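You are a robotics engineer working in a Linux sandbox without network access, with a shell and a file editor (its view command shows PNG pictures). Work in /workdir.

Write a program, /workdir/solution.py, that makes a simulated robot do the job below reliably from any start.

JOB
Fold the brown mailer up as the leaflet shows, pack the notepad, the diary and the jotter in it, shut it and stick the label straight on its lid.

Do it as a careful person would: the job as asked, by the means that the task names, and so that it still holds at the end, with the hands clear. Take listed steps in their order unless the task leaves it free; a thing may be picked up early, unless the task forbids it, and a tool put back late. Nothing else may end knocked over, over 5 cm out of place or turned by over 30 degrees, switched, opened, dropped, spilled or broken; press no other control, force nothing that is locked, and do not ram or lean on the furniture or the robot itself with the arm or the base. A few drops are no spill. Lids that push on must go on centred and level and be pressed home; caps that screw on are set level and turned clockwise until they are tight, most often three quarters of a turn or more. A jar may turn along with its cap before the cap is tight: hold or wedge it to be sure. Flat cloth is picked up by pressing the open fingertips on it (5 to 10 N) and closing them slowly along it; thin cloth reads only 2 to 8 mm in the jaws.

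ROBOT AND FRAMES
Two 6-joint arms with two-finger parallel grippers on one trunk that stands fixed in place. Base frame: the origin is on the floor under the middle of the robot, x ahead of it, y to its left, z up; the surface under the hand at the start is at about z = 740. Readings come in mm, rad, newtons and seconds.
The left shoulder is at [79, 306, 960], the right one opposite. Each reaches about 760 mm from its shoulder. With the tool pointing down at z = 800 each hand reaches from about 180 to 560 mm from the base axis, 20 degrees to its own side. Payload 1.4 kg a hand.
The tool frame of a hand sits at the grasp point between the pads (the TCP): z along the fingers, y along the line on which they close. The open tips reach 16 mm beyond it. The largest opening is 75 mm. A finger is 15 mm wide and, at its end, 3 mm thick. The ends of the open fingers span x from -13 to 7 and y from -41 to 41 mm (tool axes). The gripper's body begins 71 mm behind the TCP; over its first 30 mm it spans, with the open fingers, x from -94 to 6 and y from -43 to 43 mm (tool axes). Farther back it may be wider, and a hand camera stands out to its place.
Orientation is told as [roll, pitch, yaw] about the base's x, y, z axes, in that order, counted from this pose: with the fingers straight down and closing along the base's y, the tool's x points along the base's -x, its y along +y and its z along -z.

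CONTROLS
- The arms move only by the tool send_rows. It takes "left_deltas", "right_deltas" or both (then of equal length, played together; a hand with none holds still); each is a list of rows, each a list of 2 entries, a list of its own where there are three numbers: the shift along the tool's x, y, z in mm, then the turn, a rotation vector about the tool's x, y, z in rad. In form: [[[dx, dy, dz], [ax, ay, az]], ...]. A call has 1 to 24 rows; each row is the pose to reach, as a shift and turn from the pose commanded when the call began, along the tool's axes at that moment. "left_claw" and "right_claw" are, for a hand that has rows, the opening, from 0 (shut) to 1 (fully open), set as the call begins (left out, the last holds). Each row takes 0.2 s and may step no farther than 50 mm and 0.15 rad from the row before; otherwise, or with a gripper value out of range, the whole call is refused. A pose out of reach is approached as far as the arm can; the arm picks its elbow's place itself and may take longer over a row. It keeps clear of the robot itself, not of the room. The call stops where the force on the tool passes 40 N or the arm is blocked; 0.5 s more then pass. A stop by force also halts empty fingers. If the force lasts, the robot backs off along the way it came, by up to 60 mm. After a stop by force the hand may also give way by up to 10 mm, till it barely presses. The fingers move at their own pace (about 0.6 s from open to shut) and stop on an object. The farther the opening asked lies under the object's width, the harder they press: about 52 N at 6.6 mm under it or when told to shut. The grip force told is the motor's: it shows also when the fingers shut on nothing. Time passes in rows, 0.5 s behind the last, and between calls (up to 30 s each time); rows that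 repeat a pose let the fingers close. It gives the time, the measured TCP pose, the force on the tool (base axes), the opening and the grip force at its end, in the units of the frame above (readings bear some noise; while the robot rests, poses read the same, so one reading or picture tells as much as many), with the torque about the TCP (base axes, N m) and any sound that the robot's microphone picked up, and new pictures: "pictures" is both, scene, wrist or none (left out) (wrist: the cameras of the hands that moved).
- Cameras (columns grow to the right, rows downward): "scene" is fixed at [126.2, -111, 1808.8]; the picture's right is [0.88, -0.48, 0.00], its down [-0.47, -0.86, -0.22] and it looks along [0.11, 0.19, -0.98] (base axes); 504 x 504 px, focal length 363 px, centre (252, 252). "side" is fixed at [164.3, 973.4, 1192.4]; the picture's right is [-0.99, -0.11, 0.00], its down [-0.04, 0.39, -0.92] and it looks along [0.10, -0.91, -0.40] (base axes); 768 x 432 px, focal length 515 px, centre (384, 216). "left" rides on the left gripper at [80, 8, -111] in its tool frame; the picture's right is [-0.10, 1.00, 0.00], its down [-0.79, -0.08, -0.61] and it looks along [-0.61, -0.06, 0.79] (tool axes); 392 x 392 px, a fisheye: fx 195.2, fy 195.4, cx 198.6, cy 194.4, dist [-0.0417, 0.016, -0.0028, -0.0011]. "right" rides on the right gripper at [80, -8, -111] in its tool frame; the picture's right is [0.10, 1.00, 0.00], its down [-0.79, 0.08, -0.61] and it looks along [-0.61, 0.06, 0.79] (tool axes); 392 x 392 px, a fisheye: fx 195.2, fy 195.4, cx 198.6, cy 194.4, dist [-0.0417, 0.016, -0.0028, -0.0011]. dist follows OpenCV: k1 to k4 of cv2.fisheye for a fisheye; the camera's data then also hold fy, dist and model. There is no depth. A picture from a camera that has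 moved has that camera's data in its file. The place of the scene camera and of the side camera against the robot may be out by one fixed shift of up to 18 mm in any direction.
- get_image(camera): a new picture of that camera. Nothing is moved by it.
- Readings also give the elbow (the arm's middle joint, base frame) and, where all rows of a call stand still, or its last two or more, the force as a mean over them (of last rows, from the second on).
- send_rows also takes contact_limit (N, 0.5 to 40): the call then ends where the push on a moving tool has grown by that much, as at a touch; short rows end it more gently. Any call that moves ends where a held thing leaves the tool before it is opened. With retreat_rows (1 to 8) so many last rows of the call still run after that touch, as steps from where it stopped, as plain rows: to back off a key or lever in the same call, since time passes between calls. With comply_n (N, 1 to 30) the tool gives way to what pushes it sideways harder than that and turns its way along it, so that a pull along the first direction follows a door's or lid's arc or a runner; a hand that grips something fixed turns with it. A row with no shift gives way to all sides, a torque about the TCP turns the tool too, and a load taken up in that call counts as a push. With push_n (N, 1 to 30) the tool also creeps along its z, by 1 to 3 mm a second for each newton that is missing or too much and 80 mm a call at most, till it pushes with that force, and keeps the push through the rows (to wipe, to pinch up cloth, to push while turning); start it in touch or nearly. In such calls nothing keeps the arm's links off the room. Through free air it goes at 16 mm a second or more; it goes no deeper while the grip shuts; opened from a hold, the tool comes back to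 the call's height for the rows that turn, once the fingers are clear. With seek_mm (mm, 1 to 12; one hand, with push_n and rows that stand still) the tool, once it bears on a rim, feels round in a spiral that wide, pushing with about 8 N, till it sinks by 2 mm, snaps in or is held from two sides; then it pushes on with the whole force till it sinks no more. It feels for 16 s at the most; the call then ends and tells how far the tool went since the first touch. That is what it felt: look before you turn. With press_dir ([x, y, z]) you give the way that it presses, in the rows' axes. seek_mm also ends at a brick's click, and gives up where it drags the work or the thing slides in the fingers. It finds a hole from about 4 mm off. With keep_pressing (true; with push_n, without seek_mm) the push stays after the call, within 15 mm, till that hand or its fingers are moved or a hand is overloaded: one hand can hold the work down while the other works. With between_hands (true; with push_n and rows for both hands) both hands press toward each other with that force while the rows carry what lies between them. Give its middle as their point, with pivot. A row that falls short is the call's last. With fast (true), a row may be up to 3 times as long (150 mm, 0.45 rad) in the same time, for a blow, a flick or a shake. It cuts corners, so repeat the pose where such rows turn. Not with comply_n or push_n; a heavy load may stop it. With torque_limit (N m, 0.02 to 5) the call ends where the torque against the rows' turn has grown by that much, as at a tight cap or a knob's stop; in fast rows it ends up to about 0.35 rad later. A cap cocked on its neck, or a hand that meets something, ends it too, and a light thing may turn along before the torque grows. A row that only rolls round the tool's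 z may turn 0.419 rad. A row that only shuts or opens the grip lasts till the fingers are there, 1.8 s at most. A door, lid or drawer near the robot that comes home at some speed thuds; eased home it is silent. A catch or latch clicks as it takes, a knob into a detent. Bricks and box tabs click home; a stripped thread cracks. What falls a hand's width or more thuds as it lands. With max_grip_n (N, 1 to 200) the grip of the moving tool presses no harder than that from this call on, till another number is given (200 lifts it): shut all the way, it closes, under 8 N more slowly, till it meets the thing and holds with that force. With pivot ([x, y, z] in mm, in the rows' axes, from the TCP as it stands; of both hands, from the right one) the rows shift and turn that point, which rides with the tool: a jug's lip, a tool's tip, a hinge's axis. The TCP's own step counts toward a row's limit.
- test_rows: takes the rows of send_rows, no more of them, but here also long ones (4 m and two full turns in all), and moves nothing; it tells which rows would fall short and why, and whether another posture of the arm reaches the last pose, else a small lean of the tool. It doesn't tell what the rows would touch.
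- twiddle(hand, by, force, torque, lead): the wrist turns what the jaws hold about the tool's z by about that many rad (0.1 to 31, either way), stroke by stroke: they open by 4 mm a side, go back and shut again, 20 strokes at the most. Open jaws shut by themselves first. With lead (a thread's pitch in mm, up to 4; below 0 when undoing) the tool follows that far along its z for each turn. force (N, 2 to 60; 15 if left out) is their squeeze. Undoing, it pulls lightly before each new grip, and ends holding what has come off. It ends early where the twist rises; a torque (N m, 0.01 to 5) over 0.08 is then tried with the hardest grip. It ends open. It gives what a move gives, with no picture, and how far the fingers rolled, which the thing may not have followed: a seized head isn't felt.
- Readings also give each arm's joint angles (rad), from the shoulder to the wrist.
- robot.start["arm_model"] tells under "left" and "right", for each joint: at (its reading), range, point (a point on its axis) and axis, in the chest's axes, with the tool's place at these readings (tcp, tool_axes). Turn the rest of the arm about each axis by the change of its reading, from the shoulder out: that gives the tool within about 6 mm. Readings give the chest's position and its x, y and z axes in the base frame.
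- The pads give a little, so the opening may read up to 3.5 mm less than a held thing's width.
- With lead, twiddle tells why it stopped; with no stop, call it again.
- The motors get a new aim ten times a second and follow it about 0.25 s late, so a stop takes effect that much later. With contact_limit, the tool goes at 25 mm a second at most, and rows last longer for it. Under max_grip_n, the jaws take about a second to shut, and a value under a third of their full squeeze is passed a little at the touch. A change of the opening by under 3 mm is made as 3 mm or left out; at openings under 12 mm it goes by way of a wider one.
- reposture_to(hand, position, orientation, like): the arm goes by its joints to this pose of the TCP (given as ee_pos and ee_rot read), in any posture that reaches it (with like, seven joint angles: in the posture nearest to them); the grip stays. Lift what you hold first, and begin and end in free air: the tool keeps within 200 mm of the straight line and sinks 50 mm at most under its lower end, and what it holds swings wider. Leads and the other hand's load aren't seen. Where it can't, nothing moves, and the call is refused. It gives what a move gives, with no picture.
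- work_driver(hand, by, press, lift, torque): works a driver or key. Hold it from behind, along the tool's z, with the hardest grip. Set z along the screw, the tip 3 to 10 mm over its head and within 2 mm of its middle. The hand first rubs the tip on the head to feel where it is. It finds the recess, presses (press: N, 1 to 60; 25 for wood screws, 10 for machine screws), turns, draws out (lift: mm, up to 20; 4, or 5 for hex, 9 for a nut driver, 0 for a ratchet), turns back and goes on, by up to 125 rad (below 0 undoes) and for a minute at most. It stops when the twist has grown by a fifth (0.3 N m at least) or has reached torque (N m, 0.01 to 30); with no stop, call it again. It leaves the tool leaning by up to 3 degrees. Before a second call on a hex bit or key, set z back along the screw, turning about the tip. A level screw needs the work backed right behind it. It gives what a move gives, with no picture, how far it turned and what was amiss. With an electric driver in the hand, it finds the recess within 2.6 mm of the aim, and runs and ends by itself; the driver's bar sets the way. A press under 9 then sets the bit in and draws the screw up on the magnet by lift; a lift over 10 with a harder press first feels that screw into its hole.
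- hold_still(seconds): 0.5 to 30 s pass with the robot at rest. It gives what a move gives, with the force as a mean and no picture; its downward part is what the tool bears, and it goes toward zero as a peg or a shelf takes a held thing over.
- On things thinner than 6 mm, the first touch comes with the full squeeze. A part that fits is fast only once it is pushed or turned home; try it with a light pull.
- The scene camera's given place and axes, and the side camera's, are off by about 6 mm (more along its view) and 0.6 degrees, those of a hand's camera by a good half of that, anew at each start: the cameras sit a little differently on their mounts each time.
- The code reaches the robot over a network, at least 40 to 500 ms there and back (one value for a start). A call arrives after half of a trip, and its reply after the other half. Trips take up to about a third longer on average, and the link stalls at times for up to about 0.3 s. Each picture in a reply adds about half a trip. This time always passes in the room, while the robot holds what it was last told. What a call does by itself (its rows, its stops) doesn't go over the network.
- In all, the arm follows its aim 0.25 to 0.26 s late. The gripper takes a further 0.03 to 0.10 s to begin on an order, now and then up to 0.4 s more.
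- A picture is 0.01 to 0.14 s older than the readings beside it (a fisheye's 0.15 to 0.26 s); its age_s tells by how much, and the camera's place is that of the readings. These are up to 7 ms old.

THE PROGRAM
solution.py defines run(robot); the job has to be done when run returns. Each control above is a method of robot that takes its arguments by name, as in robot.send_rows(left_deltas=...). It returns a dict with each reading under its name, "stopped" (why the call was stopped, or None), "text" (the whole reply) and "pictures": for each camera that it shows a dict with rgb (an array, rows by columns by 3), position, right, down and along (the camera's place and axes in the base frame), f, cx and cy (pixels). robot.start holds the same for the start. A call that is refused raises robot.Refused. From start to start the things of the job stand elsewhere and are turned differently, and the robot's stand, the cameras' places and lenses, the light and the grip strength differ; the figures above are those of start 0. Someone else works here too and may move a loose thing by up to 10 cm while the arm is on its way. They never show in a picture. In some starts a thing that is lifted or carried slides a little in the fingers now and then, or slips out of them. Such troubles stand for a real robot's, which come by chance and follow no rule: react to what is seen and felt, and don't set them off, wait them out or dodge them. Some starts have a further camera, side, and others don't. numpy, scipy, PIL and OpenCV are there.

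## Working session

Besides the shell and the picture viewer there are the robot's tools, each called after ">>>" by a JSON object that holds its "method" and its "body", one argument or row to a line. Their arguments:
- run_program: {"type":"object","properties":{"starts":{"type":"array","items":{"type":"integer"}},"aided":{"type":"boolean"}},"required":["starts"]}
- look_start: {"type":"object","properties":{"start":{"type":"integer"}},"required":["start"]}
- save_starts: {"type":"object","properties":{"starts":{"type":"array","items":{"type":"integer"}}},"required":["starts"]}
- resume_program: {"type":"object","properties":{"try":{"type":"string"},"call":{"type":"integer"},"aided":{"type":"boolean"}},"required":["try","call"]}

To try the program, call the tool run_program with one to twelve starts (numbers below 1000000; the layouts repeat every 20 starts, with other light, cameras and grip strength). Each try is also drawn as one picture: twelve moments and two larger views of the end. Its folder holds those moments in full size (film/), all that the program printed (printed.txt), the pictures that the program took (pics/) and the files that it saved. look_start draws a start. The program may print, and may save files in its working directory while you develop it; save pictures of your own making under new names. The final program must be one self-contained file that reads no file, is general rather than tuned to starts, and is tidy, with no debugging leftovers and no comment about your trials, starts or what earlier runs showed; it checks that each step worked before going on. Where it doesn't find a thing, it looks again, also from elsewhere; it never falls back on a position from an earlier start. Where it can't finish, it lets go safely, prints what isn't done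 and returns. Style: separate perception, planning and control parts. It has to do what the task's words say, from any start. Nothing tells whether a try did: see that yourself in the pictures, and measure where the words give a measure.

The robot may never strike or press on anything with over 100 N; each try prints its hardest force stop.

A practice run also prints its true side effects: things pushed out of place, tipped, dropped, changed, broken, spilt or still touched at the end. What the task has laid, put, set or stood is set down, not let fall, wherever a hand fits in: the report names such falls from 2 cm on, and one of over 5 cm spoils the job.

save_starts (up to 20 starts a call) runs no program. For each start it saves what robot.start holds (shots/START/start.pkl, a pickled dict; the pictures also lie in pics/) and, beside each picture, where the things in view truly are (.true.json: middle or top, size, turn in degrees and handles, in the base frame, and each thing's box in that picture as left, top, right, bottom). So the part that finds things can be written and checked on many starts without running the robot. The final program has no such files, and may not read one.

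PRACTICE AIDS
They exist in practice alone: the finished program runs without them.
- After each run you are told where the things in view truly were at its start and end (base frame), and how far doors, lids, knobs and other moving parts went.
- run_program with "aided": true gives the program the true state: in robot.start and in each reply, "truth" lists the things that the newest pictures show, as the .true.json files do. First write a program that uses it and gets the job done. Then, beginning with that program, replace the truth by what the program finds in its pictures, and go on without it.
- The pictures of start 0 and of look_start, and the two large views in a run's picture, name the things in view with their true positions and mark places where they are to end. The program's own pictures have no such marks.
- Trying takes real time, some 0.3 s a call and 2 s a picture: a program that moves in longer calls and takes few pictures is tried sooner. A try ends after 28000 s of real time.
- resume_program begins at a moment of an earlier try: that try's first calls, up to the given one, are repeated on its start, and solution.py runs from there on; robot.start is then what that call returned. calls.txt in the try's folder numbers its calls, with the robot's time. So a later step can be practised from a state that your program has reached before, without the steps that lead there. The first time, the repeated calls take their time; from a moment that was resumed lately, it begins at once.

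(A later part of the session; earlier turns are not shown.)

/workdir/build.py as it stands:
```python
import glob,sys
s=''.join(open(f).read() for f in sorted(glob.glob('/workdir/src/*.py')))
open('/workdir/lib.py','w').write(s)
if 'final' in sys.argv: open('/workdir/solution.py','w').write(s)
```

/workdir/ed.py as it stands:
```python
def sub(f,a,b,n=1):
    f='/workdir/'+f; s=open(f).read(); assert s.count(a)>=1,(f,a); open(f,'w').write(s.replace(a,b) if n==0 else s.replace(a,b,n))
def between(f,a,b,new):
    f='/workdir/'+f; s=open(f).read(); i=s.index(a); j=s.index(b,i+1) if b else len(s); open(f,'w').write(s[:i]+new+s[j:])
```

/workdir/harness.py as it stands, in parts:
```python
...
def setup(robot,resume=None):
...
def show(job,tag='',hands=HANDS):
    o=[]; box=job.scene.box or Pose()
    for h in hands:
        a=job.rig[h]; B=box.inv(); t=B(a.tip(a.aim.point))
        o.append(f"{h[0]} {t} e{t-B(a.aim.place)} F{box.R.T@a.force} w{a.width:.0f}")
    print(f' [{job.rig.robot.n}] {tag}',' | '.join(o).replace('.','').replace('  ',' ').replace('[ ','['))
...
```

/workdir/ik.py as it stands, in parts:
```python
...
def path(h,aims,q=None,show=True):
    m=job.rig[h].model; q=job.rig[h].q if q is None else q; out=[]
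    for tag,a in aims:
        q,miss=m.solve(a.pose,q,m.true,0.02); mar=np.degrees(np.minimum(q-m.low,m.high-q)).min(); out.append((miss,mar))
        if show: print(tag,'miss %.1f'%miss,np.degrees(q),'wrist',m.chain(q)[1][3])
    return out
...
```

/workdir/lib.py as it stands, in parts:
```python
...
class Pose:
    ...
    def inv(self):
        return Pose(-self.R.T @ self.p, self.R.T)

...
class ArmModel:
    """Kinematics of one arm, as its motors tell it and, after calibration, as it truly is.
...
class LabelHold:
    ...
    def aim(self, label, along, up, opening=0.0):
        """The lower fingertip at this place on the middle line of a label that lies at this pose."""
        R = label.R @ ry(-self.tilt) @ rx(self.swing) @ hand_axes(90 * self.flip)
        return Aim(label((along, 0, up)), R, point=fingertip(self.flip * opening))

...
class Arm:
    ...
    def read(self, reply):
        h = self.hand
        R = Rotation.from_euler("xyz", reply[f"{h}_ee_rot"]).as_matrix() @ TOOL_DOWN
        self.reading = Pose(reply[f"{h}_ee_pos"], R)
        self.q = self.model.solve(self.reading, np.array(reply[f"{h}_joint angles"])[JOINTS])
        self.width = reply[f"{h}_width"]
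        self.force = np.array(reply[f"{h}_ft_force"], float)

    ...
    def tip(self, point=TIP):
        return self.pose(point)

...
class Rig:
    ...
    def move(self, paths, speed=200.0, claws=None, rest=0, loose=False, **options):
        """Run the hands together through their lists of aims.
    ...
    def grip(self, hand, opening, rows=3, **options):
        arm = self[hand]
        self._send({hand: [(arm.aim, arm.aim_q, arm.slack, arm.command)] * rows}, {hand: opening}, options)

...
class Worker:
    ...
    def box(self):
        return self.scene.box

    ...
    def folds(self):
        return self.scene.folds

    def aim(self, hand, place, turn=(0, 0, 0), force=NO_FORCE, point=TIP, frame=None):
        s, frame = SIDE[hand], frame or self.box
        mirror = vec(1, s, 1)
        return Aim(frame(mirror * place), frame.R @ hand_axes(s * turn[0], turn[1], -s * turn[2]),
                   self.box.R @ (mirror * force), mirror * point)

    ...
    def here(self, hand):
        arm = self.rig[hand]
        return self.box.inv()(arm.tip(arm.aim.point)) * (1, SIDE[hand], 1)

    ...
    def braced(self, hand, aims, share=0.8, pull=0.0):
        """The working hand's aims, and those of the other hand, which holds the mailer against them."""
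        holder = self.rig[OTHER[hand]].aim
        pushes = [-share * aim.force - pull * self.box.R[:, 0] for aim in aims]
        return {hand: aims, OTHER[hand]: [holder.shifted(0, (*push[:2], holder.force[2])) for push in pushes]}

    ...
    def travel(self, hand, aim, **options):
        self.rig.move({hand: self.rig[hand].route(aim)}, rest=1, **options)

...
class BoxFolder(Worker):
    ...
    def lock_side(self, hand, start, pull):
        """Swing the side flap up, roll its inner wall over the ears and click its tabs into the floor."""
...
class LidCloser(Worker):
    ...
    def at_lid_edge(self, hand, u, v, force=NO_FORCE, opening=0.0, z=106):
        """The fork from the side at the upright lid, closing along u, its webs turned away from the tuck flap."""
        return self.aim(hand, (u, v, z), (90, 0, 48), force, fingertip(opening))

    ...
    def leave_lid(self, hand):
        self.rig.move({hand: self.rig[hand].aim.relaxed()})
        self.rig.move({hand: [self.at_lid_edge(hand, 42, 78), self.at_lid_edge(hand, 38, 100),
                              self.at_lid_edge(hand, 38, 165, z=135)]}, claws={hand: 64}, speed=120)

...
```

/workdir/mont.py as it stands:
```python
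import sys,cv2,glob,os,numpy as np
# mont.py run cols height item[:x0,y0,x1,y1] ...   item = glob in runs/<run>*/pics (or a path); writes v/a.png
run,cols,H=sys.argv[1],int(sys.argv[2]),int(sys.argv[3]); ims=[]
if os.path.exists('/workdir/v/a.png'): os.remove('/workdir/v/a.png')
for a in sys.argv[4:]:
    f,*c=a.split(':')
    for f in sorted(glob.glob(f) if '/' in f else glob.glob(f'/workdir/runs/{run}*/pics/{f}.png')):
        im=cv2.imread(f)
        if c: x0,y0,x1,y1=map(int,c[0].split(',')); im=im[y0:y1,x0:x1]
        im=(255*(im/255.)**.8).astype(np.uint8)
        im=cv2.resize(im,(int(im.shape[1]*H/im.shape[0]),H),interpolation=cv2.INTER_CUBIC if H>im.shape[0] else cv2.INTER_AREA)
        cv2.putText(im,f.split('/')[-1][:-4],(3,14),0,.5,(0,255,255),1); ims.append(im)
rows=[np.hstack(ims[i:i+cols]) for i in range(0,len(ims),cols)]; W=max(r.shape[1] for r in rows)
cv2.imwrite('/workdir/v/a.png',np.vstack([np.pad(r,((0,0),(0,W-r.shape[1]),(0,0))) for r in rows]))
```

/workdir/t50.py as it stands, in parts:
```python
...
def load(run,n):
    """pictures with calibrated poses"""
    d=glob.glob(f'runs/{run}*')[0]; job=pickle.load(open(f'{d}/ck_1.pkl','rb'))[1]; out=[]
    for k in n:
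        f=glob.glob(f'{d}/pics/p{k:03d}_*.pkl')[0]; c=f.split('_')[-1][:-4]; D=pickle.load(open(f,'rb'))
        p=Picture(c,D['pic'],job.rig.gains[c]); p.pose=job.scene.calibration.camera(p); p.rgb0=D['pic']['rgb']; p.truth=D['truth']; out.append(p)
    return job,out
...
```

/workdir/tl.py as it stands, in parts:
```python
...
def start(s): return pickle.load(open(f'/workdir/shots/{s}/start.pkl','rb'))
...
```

View /workdir/v/a.png

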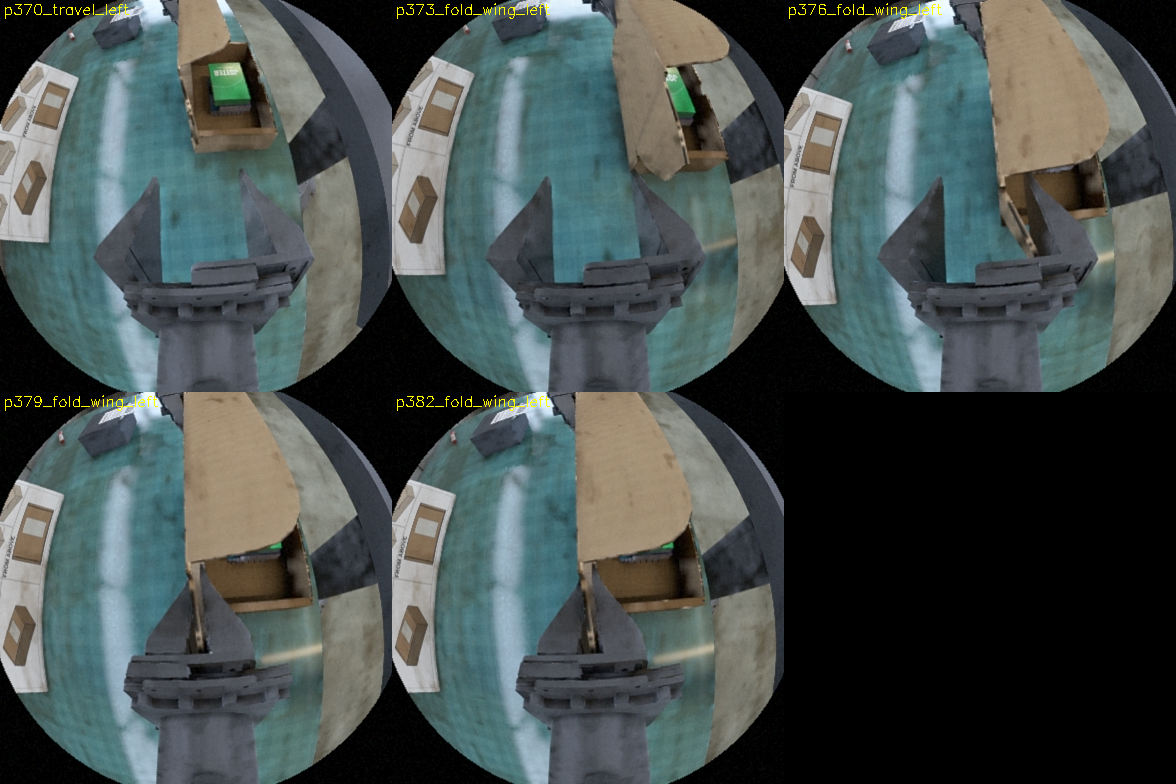

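```bash
cd /workdir && cat > solution.py <<'E'
import sys; sys.path.insert(0,'/workdir'); from harness import *
@guard
def run(robot):
    job=setup(robot,('129_start28',366))
    w=job(LidCloser); w.folds['right wing']=172.0; self=w; rig=w.rig; hand=LEFT; opening=64
    w.leave_lid(LEFT)
    def on(angle, push, gap):
        backward, radial, _ = rz(angle).T
        u, v, _ = vec(59, 97.5, 0) + np.interp(angle, (75, 140), (37, 31)) * radial + gap * backward
        return self.at_lid_edge(hand, u, v, push * (0.2 * radial - backward), opening)
    self.travel(hand, self.at_lid_edge(hand, 20, 190, opening=opening, z=150), claws={hand: opening})
    rig.move({hand: [self.at_lid_edge(hand, 80, v, opening=opening, z=z) for v, z in ((168, 125), (134, 106))]}, speed=120)
    for step in ((0, 0, 8), (25, 3.5, 4), (50, 4.5, 2), (75, 4.5, 2), (100, 4, 2), (125, 3.5, 2), (140, 3, 2)):
        rig.move(self.braced(hand,[on(*step)]),speed=80,rest=1)
        p=w.here(hand)-(59,97.5,0); print(step,'r',round(np.hypot(*p[:2])),'a',round(np.degrees(np.arctan2(-p[0],p[1]))),'z',round(p[2]),'hold',w.here(RIGHT)); see(job,'s',('left','side'))
E
```

```text
(no output)
```

>>> {"method": "resume_program", "body": {
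  "try": "129_start28",
  "call": 366,
  "aided": true
}}

```text
start 28: the program ran to its end; ended at 620 s after 25 calls; force stops 0; side effects: order box lid is still touched; order box right dust is still touched; order box left dust is still touched; picture: runs/135_start28/film.png
truly, at the start (base frame, mm): brown mailer middle [422.0, -48.0, 741.0], turned -117.0 degrees; notepad middle [329.0, 241.0, 748.0], turned -89.0 degrees; brown mailer inside top [426.0, -49.0, 743.0], turned -117.0 degrees; diary middle [505.0, 324.0, 748.0], turned 72.0 degrees; jotter middle [629.0, 169.0, 748.0], turned 8.0 degrees; label middle [554.0, -349.0, 815.0], turned -94.0 degrees; brown mailer right front ear middle [286.0, -125.0, 741.0], turned to -0.0 degrees (shut 90.0, open 0.0); brown mailer right outer wall middle [360.0, -170.0, 741.0], turned to -0.0 degrees (shut 90.0, open 0.0); brown mailer right wall top middle [345.0, -199.0, 741.0], turned to 0.0 degrees (shut 90.0, open 0.0); brown mailer right inner wall middle [331.0, -227.0, 741.0], turned to 0.0 degrees (shut 90.0, open 0.0); brown mailer front wall middle [344.0, -8.0, 741.0], turned to 0.0 degrees (shut 90.0, open 0.0); brown mailer right back ear middle [440.0, -204.0, 741.0], turned to 0.0 degrees (shut 90.0, open 0.0); brown mailer back wall middle [501.0, -87.0, 741.0], turned to -0.0 degrees (shut 90.0, open 0.0); brown mailer right lid wing middle [525.0, -233.0, 741.0], turned to 0.0 degrees (shut 90.0, open 0.0); brown mailer left front ear middle [404.0, 108.0, 741.0], turned to -0.0 degrees (shut 90.0, open 0.0); brown mailer left outer wall middle [484.0, 75.0, 741.0], turned to -0.0 degrees (shut 90.0, open 0.0)
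truly, at the end (base frame, mm): brown mailer middle [345.0, -4.0, 741.0], turned -93.0 degrees; notepad middle [345.0, -4.0, 751.0], turned -93.0 degrees; brown mailer inside top [349.0, -5.0, 743.0], turned -93.0 degrees; diary middle [337.0, -5.0, 767.0], turned 88.0 degrees; jotter middle [340.0, -8.0, 783.0], turned -92.0 degrees; label middle [554.0, -349.0, 815.0], turned -94.0 degrees; brown mailer right lid wing middle [397.0, -83.0, 858.0], turned to 172.0 degrees (shut 90.0, open 0.0); brown mailer left lid wing middle [399.0, 109.0, 858.0], turned to 26.8 degrees (shut 90.0, open 0.0); brown mailer right wall top middle [340.0, -109.0, 800.0], turned to 79.3 degrees (shut 90.0, open 0.0); brown mailer lid middle [403.0, -7.0, 857.0], turned to 0.6 degrees (shut 90.0, open 0.0); brown mailer left wall top middle [350.0, 101.0, 800.0], turned to 80.5 degrees (shut 90.0, open 0.0); brown mailer right inner wall middle [340.0, -106.0, 772.0], turned to 99.8 degrees (shut 90.0, open 0.0); brown mailer right outer wall middle [340.0, -113.0, 771.0], turned to 89.6 degrees (shut 90.0, open 0.0); brown mailer tuck flap middle [379.0, -6.0, 924.0], turned to 67.7 degrees (shut 90.0, open 0.0); brown mailer left inner wall middle [350.0, 97.0, 772.0], turned to 98.7 degrees (shut 90.0, open 0.0); brown mailer left outer wall middle [350.0, 104.0, 771.0], turned to 89.6 degrees (shut 90.0, open 0.0)
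truly, parts that move: brown mailer right front ear turns from 90 (shut) to 0 (open) degrees: -0 at the start, -0 to -0 on the way, -0 at the end; brown mailer right outer wall turns from 90 (shut) to 0 (open) degrees: -0 at the start, -0 to 89.6 on the way, 89.6 at the end; brown mailer right wall top turns from 90 (shut) to 0 (open) degrees: 0 at the start, 0 to 79.3 on the way, 79.3 at the end; brown mailer right inner wall turns from 90 (shut) to 0 (open) degrees: 0 at the start, 0 to 99.8 on the way, 99.8 at the end; brown mailer front wall turns from 90 (shut) to 0 (open) degrees: 0 at the start, 0 to 0 on the way, 0 at the end; brown mailer right back ear turns from 90 (shut) to 0 (open) degrees: 0 at the start, 0 to 0 on the way, 0 at the end; brown mailer back wall turns from 90 (shut) to 0 (open) degrees: -0 at the start, -0 to 89.8 on the way, 89.8 at the end; brown mailer right lid wing turns from 90 (shut) to 0 (open) degrees: 0 at the start, 0 to 172 on the way, 172 at the end
```

```bash
cd /workdir && ./lg 135; python3 mont.py 135 4 330 'p*_left:100,60,330,290'
```

```text
#### 135_start28
resumed at 366 off 0.1
(0, 0, 8) r 38 a -10 z 104 hold [ 59. 71. 104.]
 [373] s (352,-3,-2) Lw=11 ERR(-3,-1,0)
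(25, 3.5, 4) r 36 a 26 z 105 hold [ 60. 71. 104.]
 [376] s (352,-4,-2) Lw=33
(50, 4.5, 2) r 44 a 62 z 104 hold [ 59. 70. 104.]
 [379] s (352,-4,-2) Lw=66
(75, 4.5, 2) r 48 a 86 z 108 hold [ 59. 69. 104.]
 [382] s (352,-3,-2) Lw=33 ERR(-3,-1,0)
(100, 4, 2) r 41 a 107 z 110 hold [ 58. 69. 105.]
 [385] s (352,-3,-2) ERR(-2,-2,0)
(125, 3.5, 2) r 34 a 132 z 111 hold [ 58. 69. 104.]
 [388] s (352,-3,-2) ERR(-2,-2,0)
(140, 3, 2) r 31 a 147 z 109 hold [ 57. 69. 104.]
 [391] s (352,-3,-2) Lw=27 ERR(-3,-2,1)
END
```

View /workdir/v/a.png

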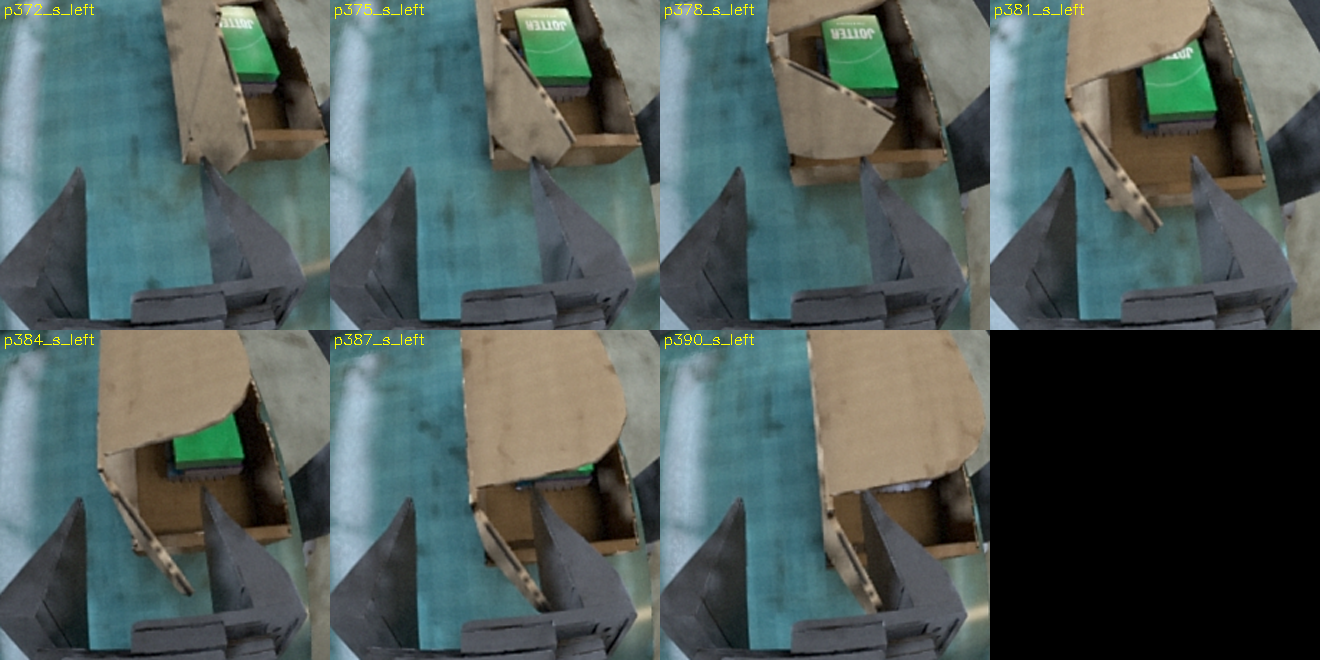

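```bash
cd /workdir && cat > /tmp/e.py <<'E'
import sys; sys.path.insert(0,'/workdir')
from ed import *
sub('src/j_lid.py',"np.interp(angle, (75, 140), (37, 31)) * radial + gap * backward\n            return self.at_lid_edge(hand, u, v, push * (0.2 * radial - backward), opening)",
"np.interp(angle, (0, 50, 140), (35, 32, 29)) * radial + gap * backward\n            return self.at_lid_edge(hand, u, v, -push * backward, opening)")
E
python3 /tmp/e.py; python3 build.py; cat > solution.py <<'E'
import sys; sys.path.insert(0,'/workdir'); from harness import *
@guard
def run(robot):
    job=setup(robot,('129_start27',213))
    w=job(BoxFolder); rig=w.rig
    WATCH['lock_side']=('right','scene','side')
    rig.move({RIGHT: w.aim(RIGHT, (-12, 218, 64), (0, 10, 42))})
    w.lock_side(RIGHT, w.folds["right outer"], 5)
E
```

```text
(no output)
```

>>> {"method": "resume_program", "body": {
  "try": "129_start27",
  "call": 213,
  "aided": true
}}

```text
start 27: the program ran to its end; ended at 374 s after 29 calls; force stops 0; side effects: order box lid is still touched; order box left dust is still touched; order box right side is still touched; order box right inner is still touched; picture: runs/136_start27/film.png
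truly, at the start (base frame, mm): brown mailer middle [265.0, 85.0, 741.0], turned -102.0 degrees; notepad middle [542.0, 285.0, 748.0], turned 98.0 degrees; brown mailer inside top [269.0, 84.0, 743.0], turned -102.0 degrees; diary middle [421.0, 236.0, 748.0], turned -64.0 degrees; jotter middle [385.0, 360.0, 748.0], turned -20.0 degrees; label middle [347.0, -341.0, 815.0], turned -57.0 degrees; brown mailer right outer wall middle [238.0, -50.0, 741.0], turned to 0.0 degrees (shut 90.0, open 0.0); brown mailer right wall top middle [231.0, -81.0, 741.0], turned to 0.0 degrees (shut 90.0, open 0.0); brown mailer right back ear middle [324.0, -61.0, 741.0], turned to 0.0 degrees (shut 90.0, open 0.0); brown mailer right inner wall middle [225.0, -112.0, 741.0], turned to 0.0 degrees (shut 90.0, open 0.0); brown mailer right front ear middle [154.0, -26.0, 741.0], turned to -0.0 degrees (shut 90.0, open 0.0); brown mailer back wall middle [352.0, 67.0, 741.0], turned to -0.0 degrees (shut 90.0, open 0.0); brown mailer front wall middle [179.0, 103.0, 741.0], turned to 0.0 degrees (shut 90.0, open 0.0); brown mailer right lid wing middle [414.0, -66.0, 741.0], turned to 0.0 degrees (shut 90.0, open 0.0); brown mailer left inner wall middle [306.0, 283.0, 741.0], turned to 0.0 degrees (shut 90.0, open 0.0); brown mailer left wall top middle [300.0, 252.0, 741.0], turned to 0.0 degrees (shut 90.0, open 0.0)
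truly, at the end (base frame, mm): brown mailer middle [373.0, 75.0, 741.0], turned -86.0 degrees; notepad middle [520.0, 364.0, 748.0], turned 98.0 degrees; brown mailer inside top [377.0, 75.0, 743.0], turned -86.0 degrees; diary middle [433.0, 473.0, 748.0], turned -64.0 degrees; jotter middle [341.0, 460.0, 748.0], turned 61.0 degrees; label middle [347.0, -341.0, 815.0], turned -57.0 degrees; brown mailer right outer wall middle [380.0, -33.0, 771.0], turned to 90.3 degrees (shut 90.0, open 0.0); brown mailer right inner wall middle [379.0, -26.0, 772.0], turned to 95.7 degrees (shut 90.0, open 0.0); brown mailer right front ear middle [346.0, -32.0, 770.0], turned to 89.9 degrees (shut 90.0, open 0.0); brown mailer left lid wing middle [429.0, 197.0, 858.0], turned to 4.0 degrees (shut 90.0, open 0.0); brown mailer right wall top middle [380.0, -29.0, 800.0], turned to 84.8 degrees (shut 90.0, open 0.0); brown mailer right back ear middle [414.0, -28.0, 771.0], turned to 89.9 degrees (shut 90.0, open 0.0); brown mailer left back ear middle [401.0, 182.0, 771.0], turned to 89.3 degrees (shut 90.0, open 0.0); brown mailer lid middle [437.0, 79.0, 857.0], turned to 2.0 degrees (shut 90.0, open 0.0); brown mailer front wall middle [313.0, 71.0, 770.0], turned to 87.3 degrees (shut 90.0, open 0.0); brown mailer right lid wing middle [445.0, -39.0, 858.0], turned to 0.2 degrees (shut 90.0, open 0.0)
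truly, parts that move: brown mailer right outer wall turns from 90 (shut) to 0 (open) degrees: 0 at the start, 0 to 90.4 on the way, 90.3 at the end; brown mailer right wall top turns from 90 (shut) to 0 (open) degrees: 0 at the start, 0 to 98.3 on the way, 84.8 at the end; brown mailer right back ear turns from 90 (shut) to 0 (open) degrees: 0 at the start, 0 to 171.9 on the way, 89.9 at the end; brown mailer right inner wall turns from 90 (shut) to 0 (open) degrees: 0 at the start, 0 to 110 on the way, 95.7 at the end; brown mailer right front ear turns from 90 (shut) to 0 (open) degrees: -0 at the start, -78.9 to 172 on the way, 89.9 at the end; brown mailer back wall turns from 90 (shut) to 0 (open) degrees: -0 at the start, -0 to 92.2 on the way, 86.4 at the end; brown mailer front wall turns from 90 (shut) to 0 (open) degrees: 0 at the start, 0 to 161.7 on the way, 87.3 at the end; brown mailer right lid wing turns from 90 (shut) to 0 (open) degrees: 0 at the start, 0 to 0.3 on the way, 0.2 at the end
```

```bash
cd /workdir && ./lg 136; ls runs/136*/pics/*right.png | head -20; python3 mont.py 136 4 330 'p2[12]*_right:80,60,340,320'
```

```text
#### 136_start27
resumed at 213 off 0.2
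 [215] lock_side l [59 79 101] e[-8 5 -8] F[0 0 22] w2 | r [-13 -153 88] e[-1 4 5] F[4 -1 -3] w0
 [218] lock_side (382,80,5) Ro=63 THINKS Lw=14 Rbe=81 Ro=39
 [219] lock_side l [59 78 101] e[-8 4 -8] F[1 2 23] w2 | r [-14 -104 96] e[-2 9 7] F[2 -1 -1] w60
 [222] lock_side (382,80,4) Ri=5 Ro=90 Rt=6 THINKS Lw=14 Rbe=81 Ro=39 Rt=0
 [223] lock_side l [60 79 101] e[-8 5 -8] F[4 -1 22] w2 | r [-10 -82 22] e[-2 -6 -3] F[-0 1 4] w60
 [226] lock_side (382,80,4) Ri=51 Rt=98 THINKS Lw=14 Rbe=81 Ri=0 Ro=39 Rt=0
 [227] lock_side l [60 79 101] e[-8 5 -8] F[3 0 22] w2 | r [-11 -101 21] e[-3 4 -1] F[-3 -4 4] w19
 [230] lock_side (382,80,4) Ri=83 Rt=82 THINKS Lw=14 Rbe=81 Ri=0 Ro=39 Rt=0
 [231] lock_side l [60 79 101] e[-8 5 -9] F[3 -0 21] w2 | r [-16 -111 16] e[-5 -10 -6] F[-2 -4 27] w8
 [234] lock_side (382,80,4) Ri=110 Rt=70 THINKS Lw=14 Rbe=81 Ri=0 Ro=39 Rt=0
 [235] lock_side: heard: click, click
 [235] lock_side l [59 79 101] e[-8 5 -9] F[3 0 22] w2 | r [-16 -111 10] e[-5 -10 -11] F[0 -2 22] w9
 [238] lock_side (382,80,4) Ri=96 Rt=85 THINKS Lw=14 Rbe=81 Ri=0 Ro=39 Rt=0
 [239] lock_side l [59 79 101] e[-9 5 -8] F[3 -0 22] w2 | r [-12 -107 11] e[-1 -6 -11] F[-0 -2 6] w9
 [242] lock_side (382,80,4) THINKS Lw=14 Rbe=81 Ri=0 Ro=39 Rt=0
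END
runs/136_start27/pics/249_right.png
runs/136_start27/pics/252_right.png
runs/136_start27/pics/256_right.png
runs/136_start27/pics/260_right.png
runs/136_start27/pics/264_right.png
runs/136_start27/pics/268_right.png
runs/136_start27/pics/272_right.png
runs/136_start27/pics/276_right.png
runs/136_start27/pics/p216_lock_side_right.png
runs/136_start27/pics/p220_lock_side_right.png
runs/136_start27/pics/p224_lock_side_right.png
runs/136_start27/pics/p228_lock_side_right.png
runs/136_start27/pics/p232_lock_side_right.png
runs/136_start27/pics/p236_lock_side_right.png
runs/136_start27/pics/p240_lock_side_right.png
```

View /workdir/v/a.png

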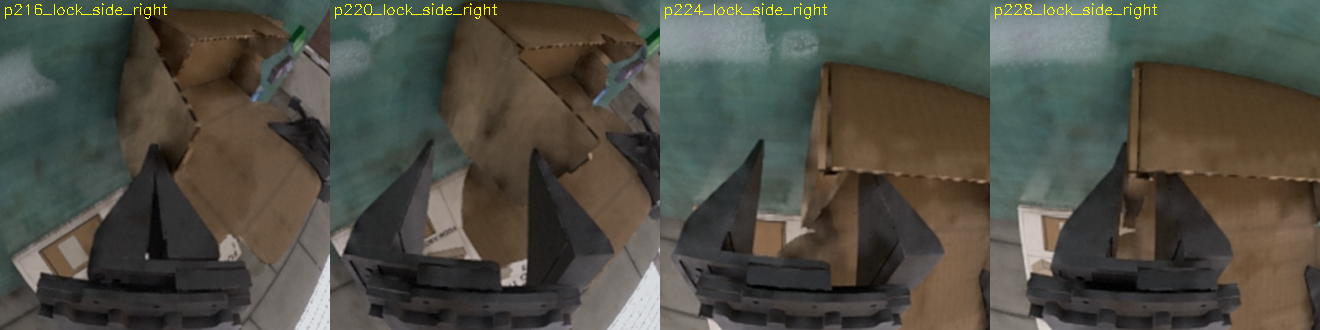

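```bash
cd /workdir && sed -n '214,228p' runs/129_start27/calls.txt | cut -c1-260; ls runs/129_start27; grep -h -B1 -A1 "lock_side: heard" runs/12[0-9]_*/log.txt runs/11[0-9]_*/log.txt | grep heard | head -40; python3 - <<'E'
import pickle,sys
sys.path.insert(0,'/workdir')
from harness import *
np.set_printoptions(precision=0,suppress=True)
import glob
for run in sorted(glob.glob('runs/129_*')):
    log=open(run+'/log.txt').read()
    import re
    ns=[int(x) for x in re.findall(r'\[(\d+)\] lock_side: heard',log)]
    if run.endswith('27'): ns=[222]
    for n0 in ns:
        o=[]
        for n in range(n0-4,n0+3):
            try: _,job=pickle.load(open(f'{run}/ck/{n}.pkl','rb'))
            except Exception: continue
            h='left' if 'right outer' in job.scene.locked else 'right'
            a=job.rig[h]; t=job.scene.box.inv()(a.tip())
            o.append(f'{n}:v{abs(t[1]):.0f} z{t[2]:.0f} w{a.width:.0f} F{a.force[2]:.0f}')
        print(run[-2:],n0,h,' | '.join(o))
E
```

```text
214 353.3 s send_rows
215 355.3 s send_rows
216 356.6 s send_rows
217 359.9 s send_rows
218 361.9 s send_rows
219 364.4 s send_rows
220 365.9 s send_rows
221 367.4 s send_rows
222 368.9 s send_rows
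223 370.4 s send_rows
224 371.9 s send_rows
225 373.8 s send_rows
226 374.0 s get_image
227 374.3 s get_image
228 374.6 s get_image
calls.txt
ck
ck_0.pkl
ck_1.pkl
ck_2.pkl
ck_3.pkl
ck_4.pkl
ck_5.pkl
ck_6.pkl
film
film.png
log.txt
pics
printed.txt
solution.py
27 222 right 218:v101 z22 w19 F6 | 219:v105 z17 w18 F26 | 220:v106 z17 w18 F26 | 221:v106 z16 w19 F25 | 222:v106 z1 w18 F17 | 223:v106 z1 w18 F17 | 224:v106 z1 w18 F17
```

```bash
cd /workdir && cat > lk.py <<'E'
import pickle,sys,glob
sys.path.insert(0,'/workdir')
from harness import *
for run in sorted(glob.glob(f'runs/{sys.argv[1]}_*')):
    J={}
    for f in glob.glob(run+'/ck/*.pkl'):
        n=int(f.split('/')[-1][:-4])
        if 190<n<300: J[n]=pickle.load(open(f,'rb'))[1]
    ns=sorted(J)
    for h in ('right','left'):
        n0=next((n for n in ns if f'{h} outer' in J[n].scene.locked),None)
        if n0 is None: continue
        o=[]
        for n in [m for m in ns if n0-9<m<=n0]:
            job=J[n]; a=job.rig[h]; t=job.scene.box.inv()(a.tip())
            if a.width<30 and t[2]<40: o.append(f'v{abs(t[1]):.0f} z{t[2]:.0f} w{a.width:.0f} F{a.force[2]:.0f} c{job.rig.clicks}')
        print(run[-2:],h[0],' | '.join(o))
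E
python3 lk.py 129
```

```text
21 r v106 z21 w8 F3 c0 | v108 z16 w8 F23 c0 | v108 z13 w9 F20 c2 | v106 z16 w9 F9 c2
22 r v106 z20 w8 F3 c0 | v109 z16 w8 F22 c0 | v110 z15 w9 F20 c2 | v107 z18 w9 F7 c2
22 l v109 z19 w8 F4 c2 | v111 z13 w8 F18 c2 | v111 z13 w9 F16 c2 | v111 z12 w9 F16 c4 | v109 z17 w9 F6 c4
23 r v105 z24 w8 F2 c0 | v106 z19 w8 F19 c0 | v106 z18 w9 F18 c0 | v106 z17 w9 F15 c2 | v104 z20 w9 F4 c2
23 l v103 z21 w8 F4 c2 | v105 z17 w8 F21 c2 | v105 z15 w9 F19 c4 | v103 z18 w9 F8 c4
26 r v104 z23 w8 F3 c0 | v108 z19 w8 F24 c0 | v107 z18 w9 F23 c2 | v104 z20 w9 F8 c2
26 l v106 z21 w8 F3 c2 | v109 z18 w8 F21 c2 | v109 z16 w9 F19 c4 | v107 z19 w9 F5 c4
28 r v106 z22 w8 F3 c0 | v110 z19 w8 F24 c0 | v110 z17 w9 F21 c2 | v107 z20 w9 F6 c2
28 l v107 z21 w8 F3 c2 | v109 z17 w8 F20 c2 | v110 z15 w9 F19 c4 | v107 z18 w9 F7 c4
29 r v105 z21 w8 F5 c0 | v106 z17 w8 F21 c0 | v107 z15 w9 F20 c2 | v104 z19 w9 F7 c2
29 l v106 z22 w8 F3 c2 | v107 z17 w8 F19 c2 | v107 z16 w9 F18 c2 | v108 z16 w9 F18 c4 | v106 z20 w9 F6 c4
```

```bash
cd /workdir && cat > solution.py <<'E'
import sys; sys.path.insert(0,'/workdir'); from harness import *
@guard
def run(robot):
    job=setup(robot,('129_start27',218))
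    w=job(BoxFolder); rig=w.rig; hand=RIGHT; upright=(0,30,0)
    def s(t): show(job,t,[RIGHT]); print('     grip',rig.robot.last['right_gripper_force'] if hasattr(rig.robot,'last') else robot.start['right_gripper_force']); see(job,t,('scene','side'))
    print(robot.start['right_gripper_force'],robot.start['right_width'])
    rig.grip(hand,30,2); s('open')
    rig.move({hand: w.aim(hand, (-8, 105, 22), upright)}, claws={hand: 0}, rest=5, max_grip_n=200); s('again')
    rig.grip(hand,30,2); s('open')
    rig.move({hand: w.aim(hand, (-8, 105, 14), upright)})
    rig.move({hand: w.aim(hand, (-8, 105, 14), upright)}, claws={hand: 0}, rest=5, max_grip_n=200); s('low')
    rig.grip(hand,30,2); s('open')
    rig.move({hand: w.aim(hand, (-8, 105, 30), upright)})
    rig.move({hand: w.aim(hand, (-8, 105, 30), upright)}, claws={hand: 0}, rest=5, max_grip_n=200); s('high')
E
```

```text
(no output)
```

>>> {"method": "resume_program", "body": {
  "try": "129_start27",
  "call": 218,
  "aided": true
}}

```text
start 27: the program ran to its end; ended at 378 s after 20 calls; force stops 0; side effects: order box lid is still touched; order box left dust is still touched; order box right side is still touched; order box right inner is still touched; picture: runs/137_start27/film.png
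truly, at the start (base frame, mm): brown mailer middle [265.0, 85.0, 741.0], turned -102.0 degrees; notepad middle [542.0, 285.0, 748.0], turned 98.0 degrees; brown mailer inside top [269.0, 84.0, 743.0], turned -102.0 degrees; diary middle [421.0, 236.0, 748.0], turned -64.0 degrees; jotter middle [385.0, 360.0, 748.0], turned -20.0 degrees; label middle [347.0, -341.0, 815.0], turned -57.0 degrees; brown mailer right outer wall middle [238.0, -50.0, 741.0], turned to 0.0 degrees (shut 90.0, open 0.0); brown mailer right wall top middle [231.0, -81.0, 741.0], turned to 0.0 degrees (shut 90.0, open 0.0); brown mailer right back ear middle [324.0, -61.0, 741.0], turned to 0.0 degrees (shut 90.0, open 0.0); brown mailer right inner wall middle [225.0, -112.0, 741.0], turned to 0.0 degrees (shut 90.0, open 0.0); brown mailer right front ear middle [154.0, -26.0, 741.0], turned to -0.0 degrees (shut 90.0, open 0.0); brown mailer back wall middle [352.0, 67.0, 741.0], turned to -0.0 degrees (shut 90.0, open 0.0); brown mailer front wall middle [179.0, 103.0, 741.0], turned to 0.0 degrees (shut 90.0, open 0.0); brown mailer right lid wing middle [414.0, -66.0, 741.0], turned to 0.0 degrees (shut 90.0, open 0.0); brown mailer left inner wall middle [306.0, 283.0, 741.0], turned to 0.0 degrees (shut 90.0, open 0.0); brown mailer left wall top middle [300.0, 252.0, 741.0], turned to 0.0 degrees (shut 90.0, open 0.0)
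truly, at the end (base frame, mm): brown mailer middle [373.0, 75.0, 742.0], turned -86.0 degrees; notepad middle [520.0, 364.0, 748.0], turned 98.0 degrees; brown mailer inside top [377.0, 75.0, 743.0], turned -86.0 degrees; diary middle [433.0, 473.0, 748.0], turned -64.0 degrees; jotter middle [341.0, 460.0, 748.0], turned 61.0 degrees; label middle [347.0, -341.0, 815.0], turned -57.0 degrees; brown mailer right inner wall middle [379.0, -27.0, 773.0], turned to 111.3 degrees (shut 90.0, open 0.0); brown mailer right wall top middle [379.0, -30.0, 801.0], turned to 68.8 degrees (shut 90.0, open 0.0); brown mailer right outer wall middle [380.0, -33.0, 771.0], turned to 90.3 degrees (shut 90.0, open 0.0); brown mailer right front ear middle [345.0, -32.0, 771.0], turned to 89.8 degrees (shut 90.0, open 0.0); brown mailer left lid wing middle [429.0, 197.0, 858.0], turned to 4.0 degrees (shut 90.0, open 0.0); brown mailer right back ear middle [414.0, -28.0, 771.0], turned to 89.8 degrees (shut 90.0, open 0.0); brown mailer left back ear middle [401.0, 182.0, 771.0], turned to 89.3 degrees (shut 90.0, open 0.0); brown mailer lid middle [438.0, 79.0, 857.0], turned to 2.8 degrees (shut 90.0, open 0.0); brown mailer right lid wing middle [445.0, -39.0, 858.0], turned to 0.2 degrees (shut 90.0, open 0.0); brown mailer front wall middle [312.0, 71.0, 770.0], turned to 86.5 degrees (shut 90.0, open 0.0)
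truly, parts that move: brown mailer right outer wall turns from 90 (shut) to 0 (open) degrees: 0 at the start, 0 to 90.4 on the way, 90.3 at the end; brown mailer right wall top turns from 90 (shut) to 0 (open) degrees: 0 at the start, 0 to 97.9 on the way, 68.8 at the end; brown mailer right back ear turns from 90 (shut) to 0 (open) degrees: 0 at the start, 0 to 90 on the way, 89.8 at the end; brown mailer right inner wall turns from 90 (shut) to 0 (open) degrees: 0 at the start, 0 to 111.3 on the way, 111.3 at the end; brown mailer right front ear turns from 90 (shut) to 0 (open) degrees: -0 at the start, -0 to 90 on the way, 89.8 at the end; brown mailer back wall turns from 90 (shut) to 0 (open) degrees: -0 at the start, -0 to 86.5 on the way, 86.4 at the end; brown mailer front wall turns from 90 (shut) to 0 (open) degrees: 0 at the start, 0 to 87.5 on the way, 86.5 at the end; brown mailer right lid wing turns from 90 (shut) to 0 (open) degrees: 0 at the start, 0 to 0.2 on the way, 0.2 at the end
```

```bash
cd /workdir && ./lg 137 | sed 's/THINKS.*//'
```

```text
#### 137_start27
resumed at 218 off 0.1
50.9 19.0
 [219] open r [-10 -101 21] e[-2 4 -1] F[-2 -2 2] w30
 grip 0.2
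 [221] open (382,80,4) Ri=72 Ro=88 Rt=85
 [222] again r [-10 -106 22] e[-2 -1 -0] F[-2 -2 3] w8
 grip 51.4
 [224] again (382,80,4) Ri=110 Rt=70
 [225] open r [-10 -106 22] e[-2 -1 -0] F[-2 -1 3] w30
 grip 0.1
 [227] open (382,80,4)
 [229] low r [-10 -106 12] e[-2 -1 -2] F[1 -0 3] w8
 grip 51.2
 [231] low (381,80,4)
 [232] open r [-11 -108 11] e[-3 -3 -3] F[1 0 1] w30
 grip 0.1
 [234] open (381,80,4)
 [236] high r [-9 -106 30] e[-1 -1 -0] F[0 0 0] w8
 grip 50.9
 [238] high (381,80,4)
END
```

```bash
cd /workdir && cat t50.py t55.py | head -60; for k in 22 26 29; do sed -n '/== 11/,$p' runs/129_start$k/log.txt | cut -c1-200; done; python3 - <<'E'
import tl,lib
m=lib.ArmModel(tl.start(0),'left'); print(m.low,m.high)
E
```

```text
import pickle,glob,cv2,numpy as np,sys
from harness import *
def load(run,n):
    """pictures with calibrated poses"""
    d=glob.glob(f'runs/{run}*')[0]; job=pickle.load(open(f'{d}/ck_1.pkl','rb'))[1]; out=[]
    for k in n:
        f=glob.glob(f'{d}/pics/p{k:03d}_*.pkl')[0]; c=f.split('_')[-1][:-4]; D=pickle.load(open(f,'rb'))
        p=Picture(c,D['pic'],job.rig.gains[c]); p.pose=job.scene.calibration.camera(p); p.rgb0=D['pic']['rgb']; p.truth=D['truth']; out.append(p)
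    return job,out
if __name__=='__main__':
    job,P=load('114_start1',(66,67))
    grid=table_grid(1,(500,660),(60,220),TABLE_Z+16); ims=[]
    for p in P:
        ims.append(np.dstack([p.at(p.rgb0[...,c].astype(np.float32),grid) for c in (2,1,0)]))
        ims.append(255*np.dstack([p.at(m.astype(np.float32),grid) for m in (cover(p,'notepad'),p.table,p.card)]))
    cv2.imwrite('v/a.png',cv2.resize(np.hstack(ims),None,fx=2,fy=2))
from t50 import *
import tl
def pics(run,n,base):
    d=glob.glob(f'runs/{run}*')[0]; job=pickle.load(open(glob.glob(f'runs/{base}*')[0]+'/ck_1.pkl','rb'))[1]; out=[]; T=[]
    for k in (n-2,n-1,n):
        f=glob.glob(f'{d}/pics/p{k:03d}_*.pkl')[0]; c=f.split('_')[-1][:-4]; D=pickle.load(open(f,'rb'))
        p=Picture(c,D['pic'],job.rig.gains[c]); p.pose=job.scene.calibration.camera(p); out.append(p); T+=D['truth'] or []
    B,f=tstate(T,job.offset.inv()@D['box'],D['folds']); return out,job.offset@B,f,D
def draw(p,B,f,col=(0,0,255),im=None):
    im=p.rgb[...,::-1].copy() if im is None else im
    P=panel_poses(f,B)
    for n in PANELS:
        o=np.array(PANELS[n][3],float); o=np.concatenate([np.linspace(a,b,8) for a,b in zip(o,np.roll(o,-1,0))])
        cv2.polylines(im,[np.round(p.project(P[n](np.c_[o,np.full(len(o),1.5)]))).astype(np.int32)],True,col,1)
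    return im
if __name__=='__main__':
    P,B,f,D=pics('122',167,'114_start6'); ims=[]
    for p in P:
        im=draw(p,B,f); ims.append(cv2.resize(im,(392,392)))
        print(p.name,[(a,round(SHAPE.overlap([p],B,{**f,'left front ear':a}))) for a in (-60,-41,-20,0,40,72,90)])
    ims.append(cv2.resize(np.dstack([0*P[1].card,P[1].table,P[1].card]).astype(np.uint8)*255,(392,392)))
    cv2.imwrite('v/a.png',np.hstack(ims))
== 11 stick @405
  [408] rect sight (0.7,-2.3,0.8) drop 1.44 ('true', array([-1., -2.,  0.]))
   hold 42 0 1 station [338.  -9.] -3 label [ 423. -350.] -20
  [450] loc align (339,-8,-3)   THINKS tuck=99 
  [451] rect align (-13.4,6.5,5.8) drop 0.58 ('true', array([-7.,  4., -3.]))
  [487] loc inspect (335,-8,-3)   THINKS tuck=99 
  [488] rect inspect (13.2,-6.9,-5.4) drop 0.99 ('true', array([11., -6., -1.]))
== done @488 cpu 79
  [491] end (335,-8,-3)    
     label (array([ 13., -26.,  59.]), np.float64(-5.7), 2)
END
== 11 stick @403
  [406] rect sight (-0.7,0.7,-4.5) drop 1.31 ('true', array([-2.,  2.,  0.]))
   hold 50 0 1 station [357.  28.] 0 label [ 422. -203.] -4
  [445] loc align (358,28,0)   THINKS Li=98 Lt=82 lid=107 Rw=16 
  [446] rect align (-10.1,6.3,5.1) drop 0.85 ('true', array([-4.,  3., -3.]))
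  [482] loc inspect (355,27,0)   THINKS Lt=82 lid=105 Rw=16 
  [483] rect inspect (9.9,-7.2,-5.2) drop 0.92 ('true', array([10., -7., -1.]))
== done @483 cpu 80
  [486] end (355,27,0)    
     label (array([ 12., -27.,  59.]), np.float64(-5.0), 2)
END
== 11 stick @414
  [417] rect sight (1.6,0.3,-0.3) drop 1.49 ('true', array([1., 1., 0.]))
   hold 35 -30 1 station [356.  -5.] 0 label [ 436. -353.] 27
  [447] loc align (356,-4,0)    
  [448] rect align (13.2,7.7,7.4) drop 0.59 ('true', array([-8.,  2., -4.]))
   [449] travel/lay: left hand out of reach, approached as far as the arm can: row 6 (row 6: the arm would meet the other arm; short by 4.0 mm and 0.157 rad)
   BLOCKED the left hand falls short travel/lay
EXC Blocked the left hand falls short [('stick', 2099), ('lay', 2162), ('travel', 1394)]
 [449] at exc l [67 86 126] e[6 -1 -6] F[-2 -0 1] w0 | r [4 -19 158] e[-3 1 0] F[-3 -8 -1] w0
  [453] exc (356,-4,0)    
END
[-2.58309 -1.53589  0.03491 -1.53589  0.03491 -2.05949] [3.01942 2.05949 3.05433 1.53589 3.10669 2.05949]
```

```bash
cd /workdir && python3 mont.py x 3 392 'runs/129_start22/pics/p448_scene.png:150,130,330,310' runs/129_start22/pics/p451_left.png runs/129_start22/pics/p450_right.png 'runs/129_start29/pics/p445_scene.png:150,130,330,310' runs/129_start29/pics/p448_left.png runs/129_start29/pics/p447_right.png
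```

```text
(no output)
```

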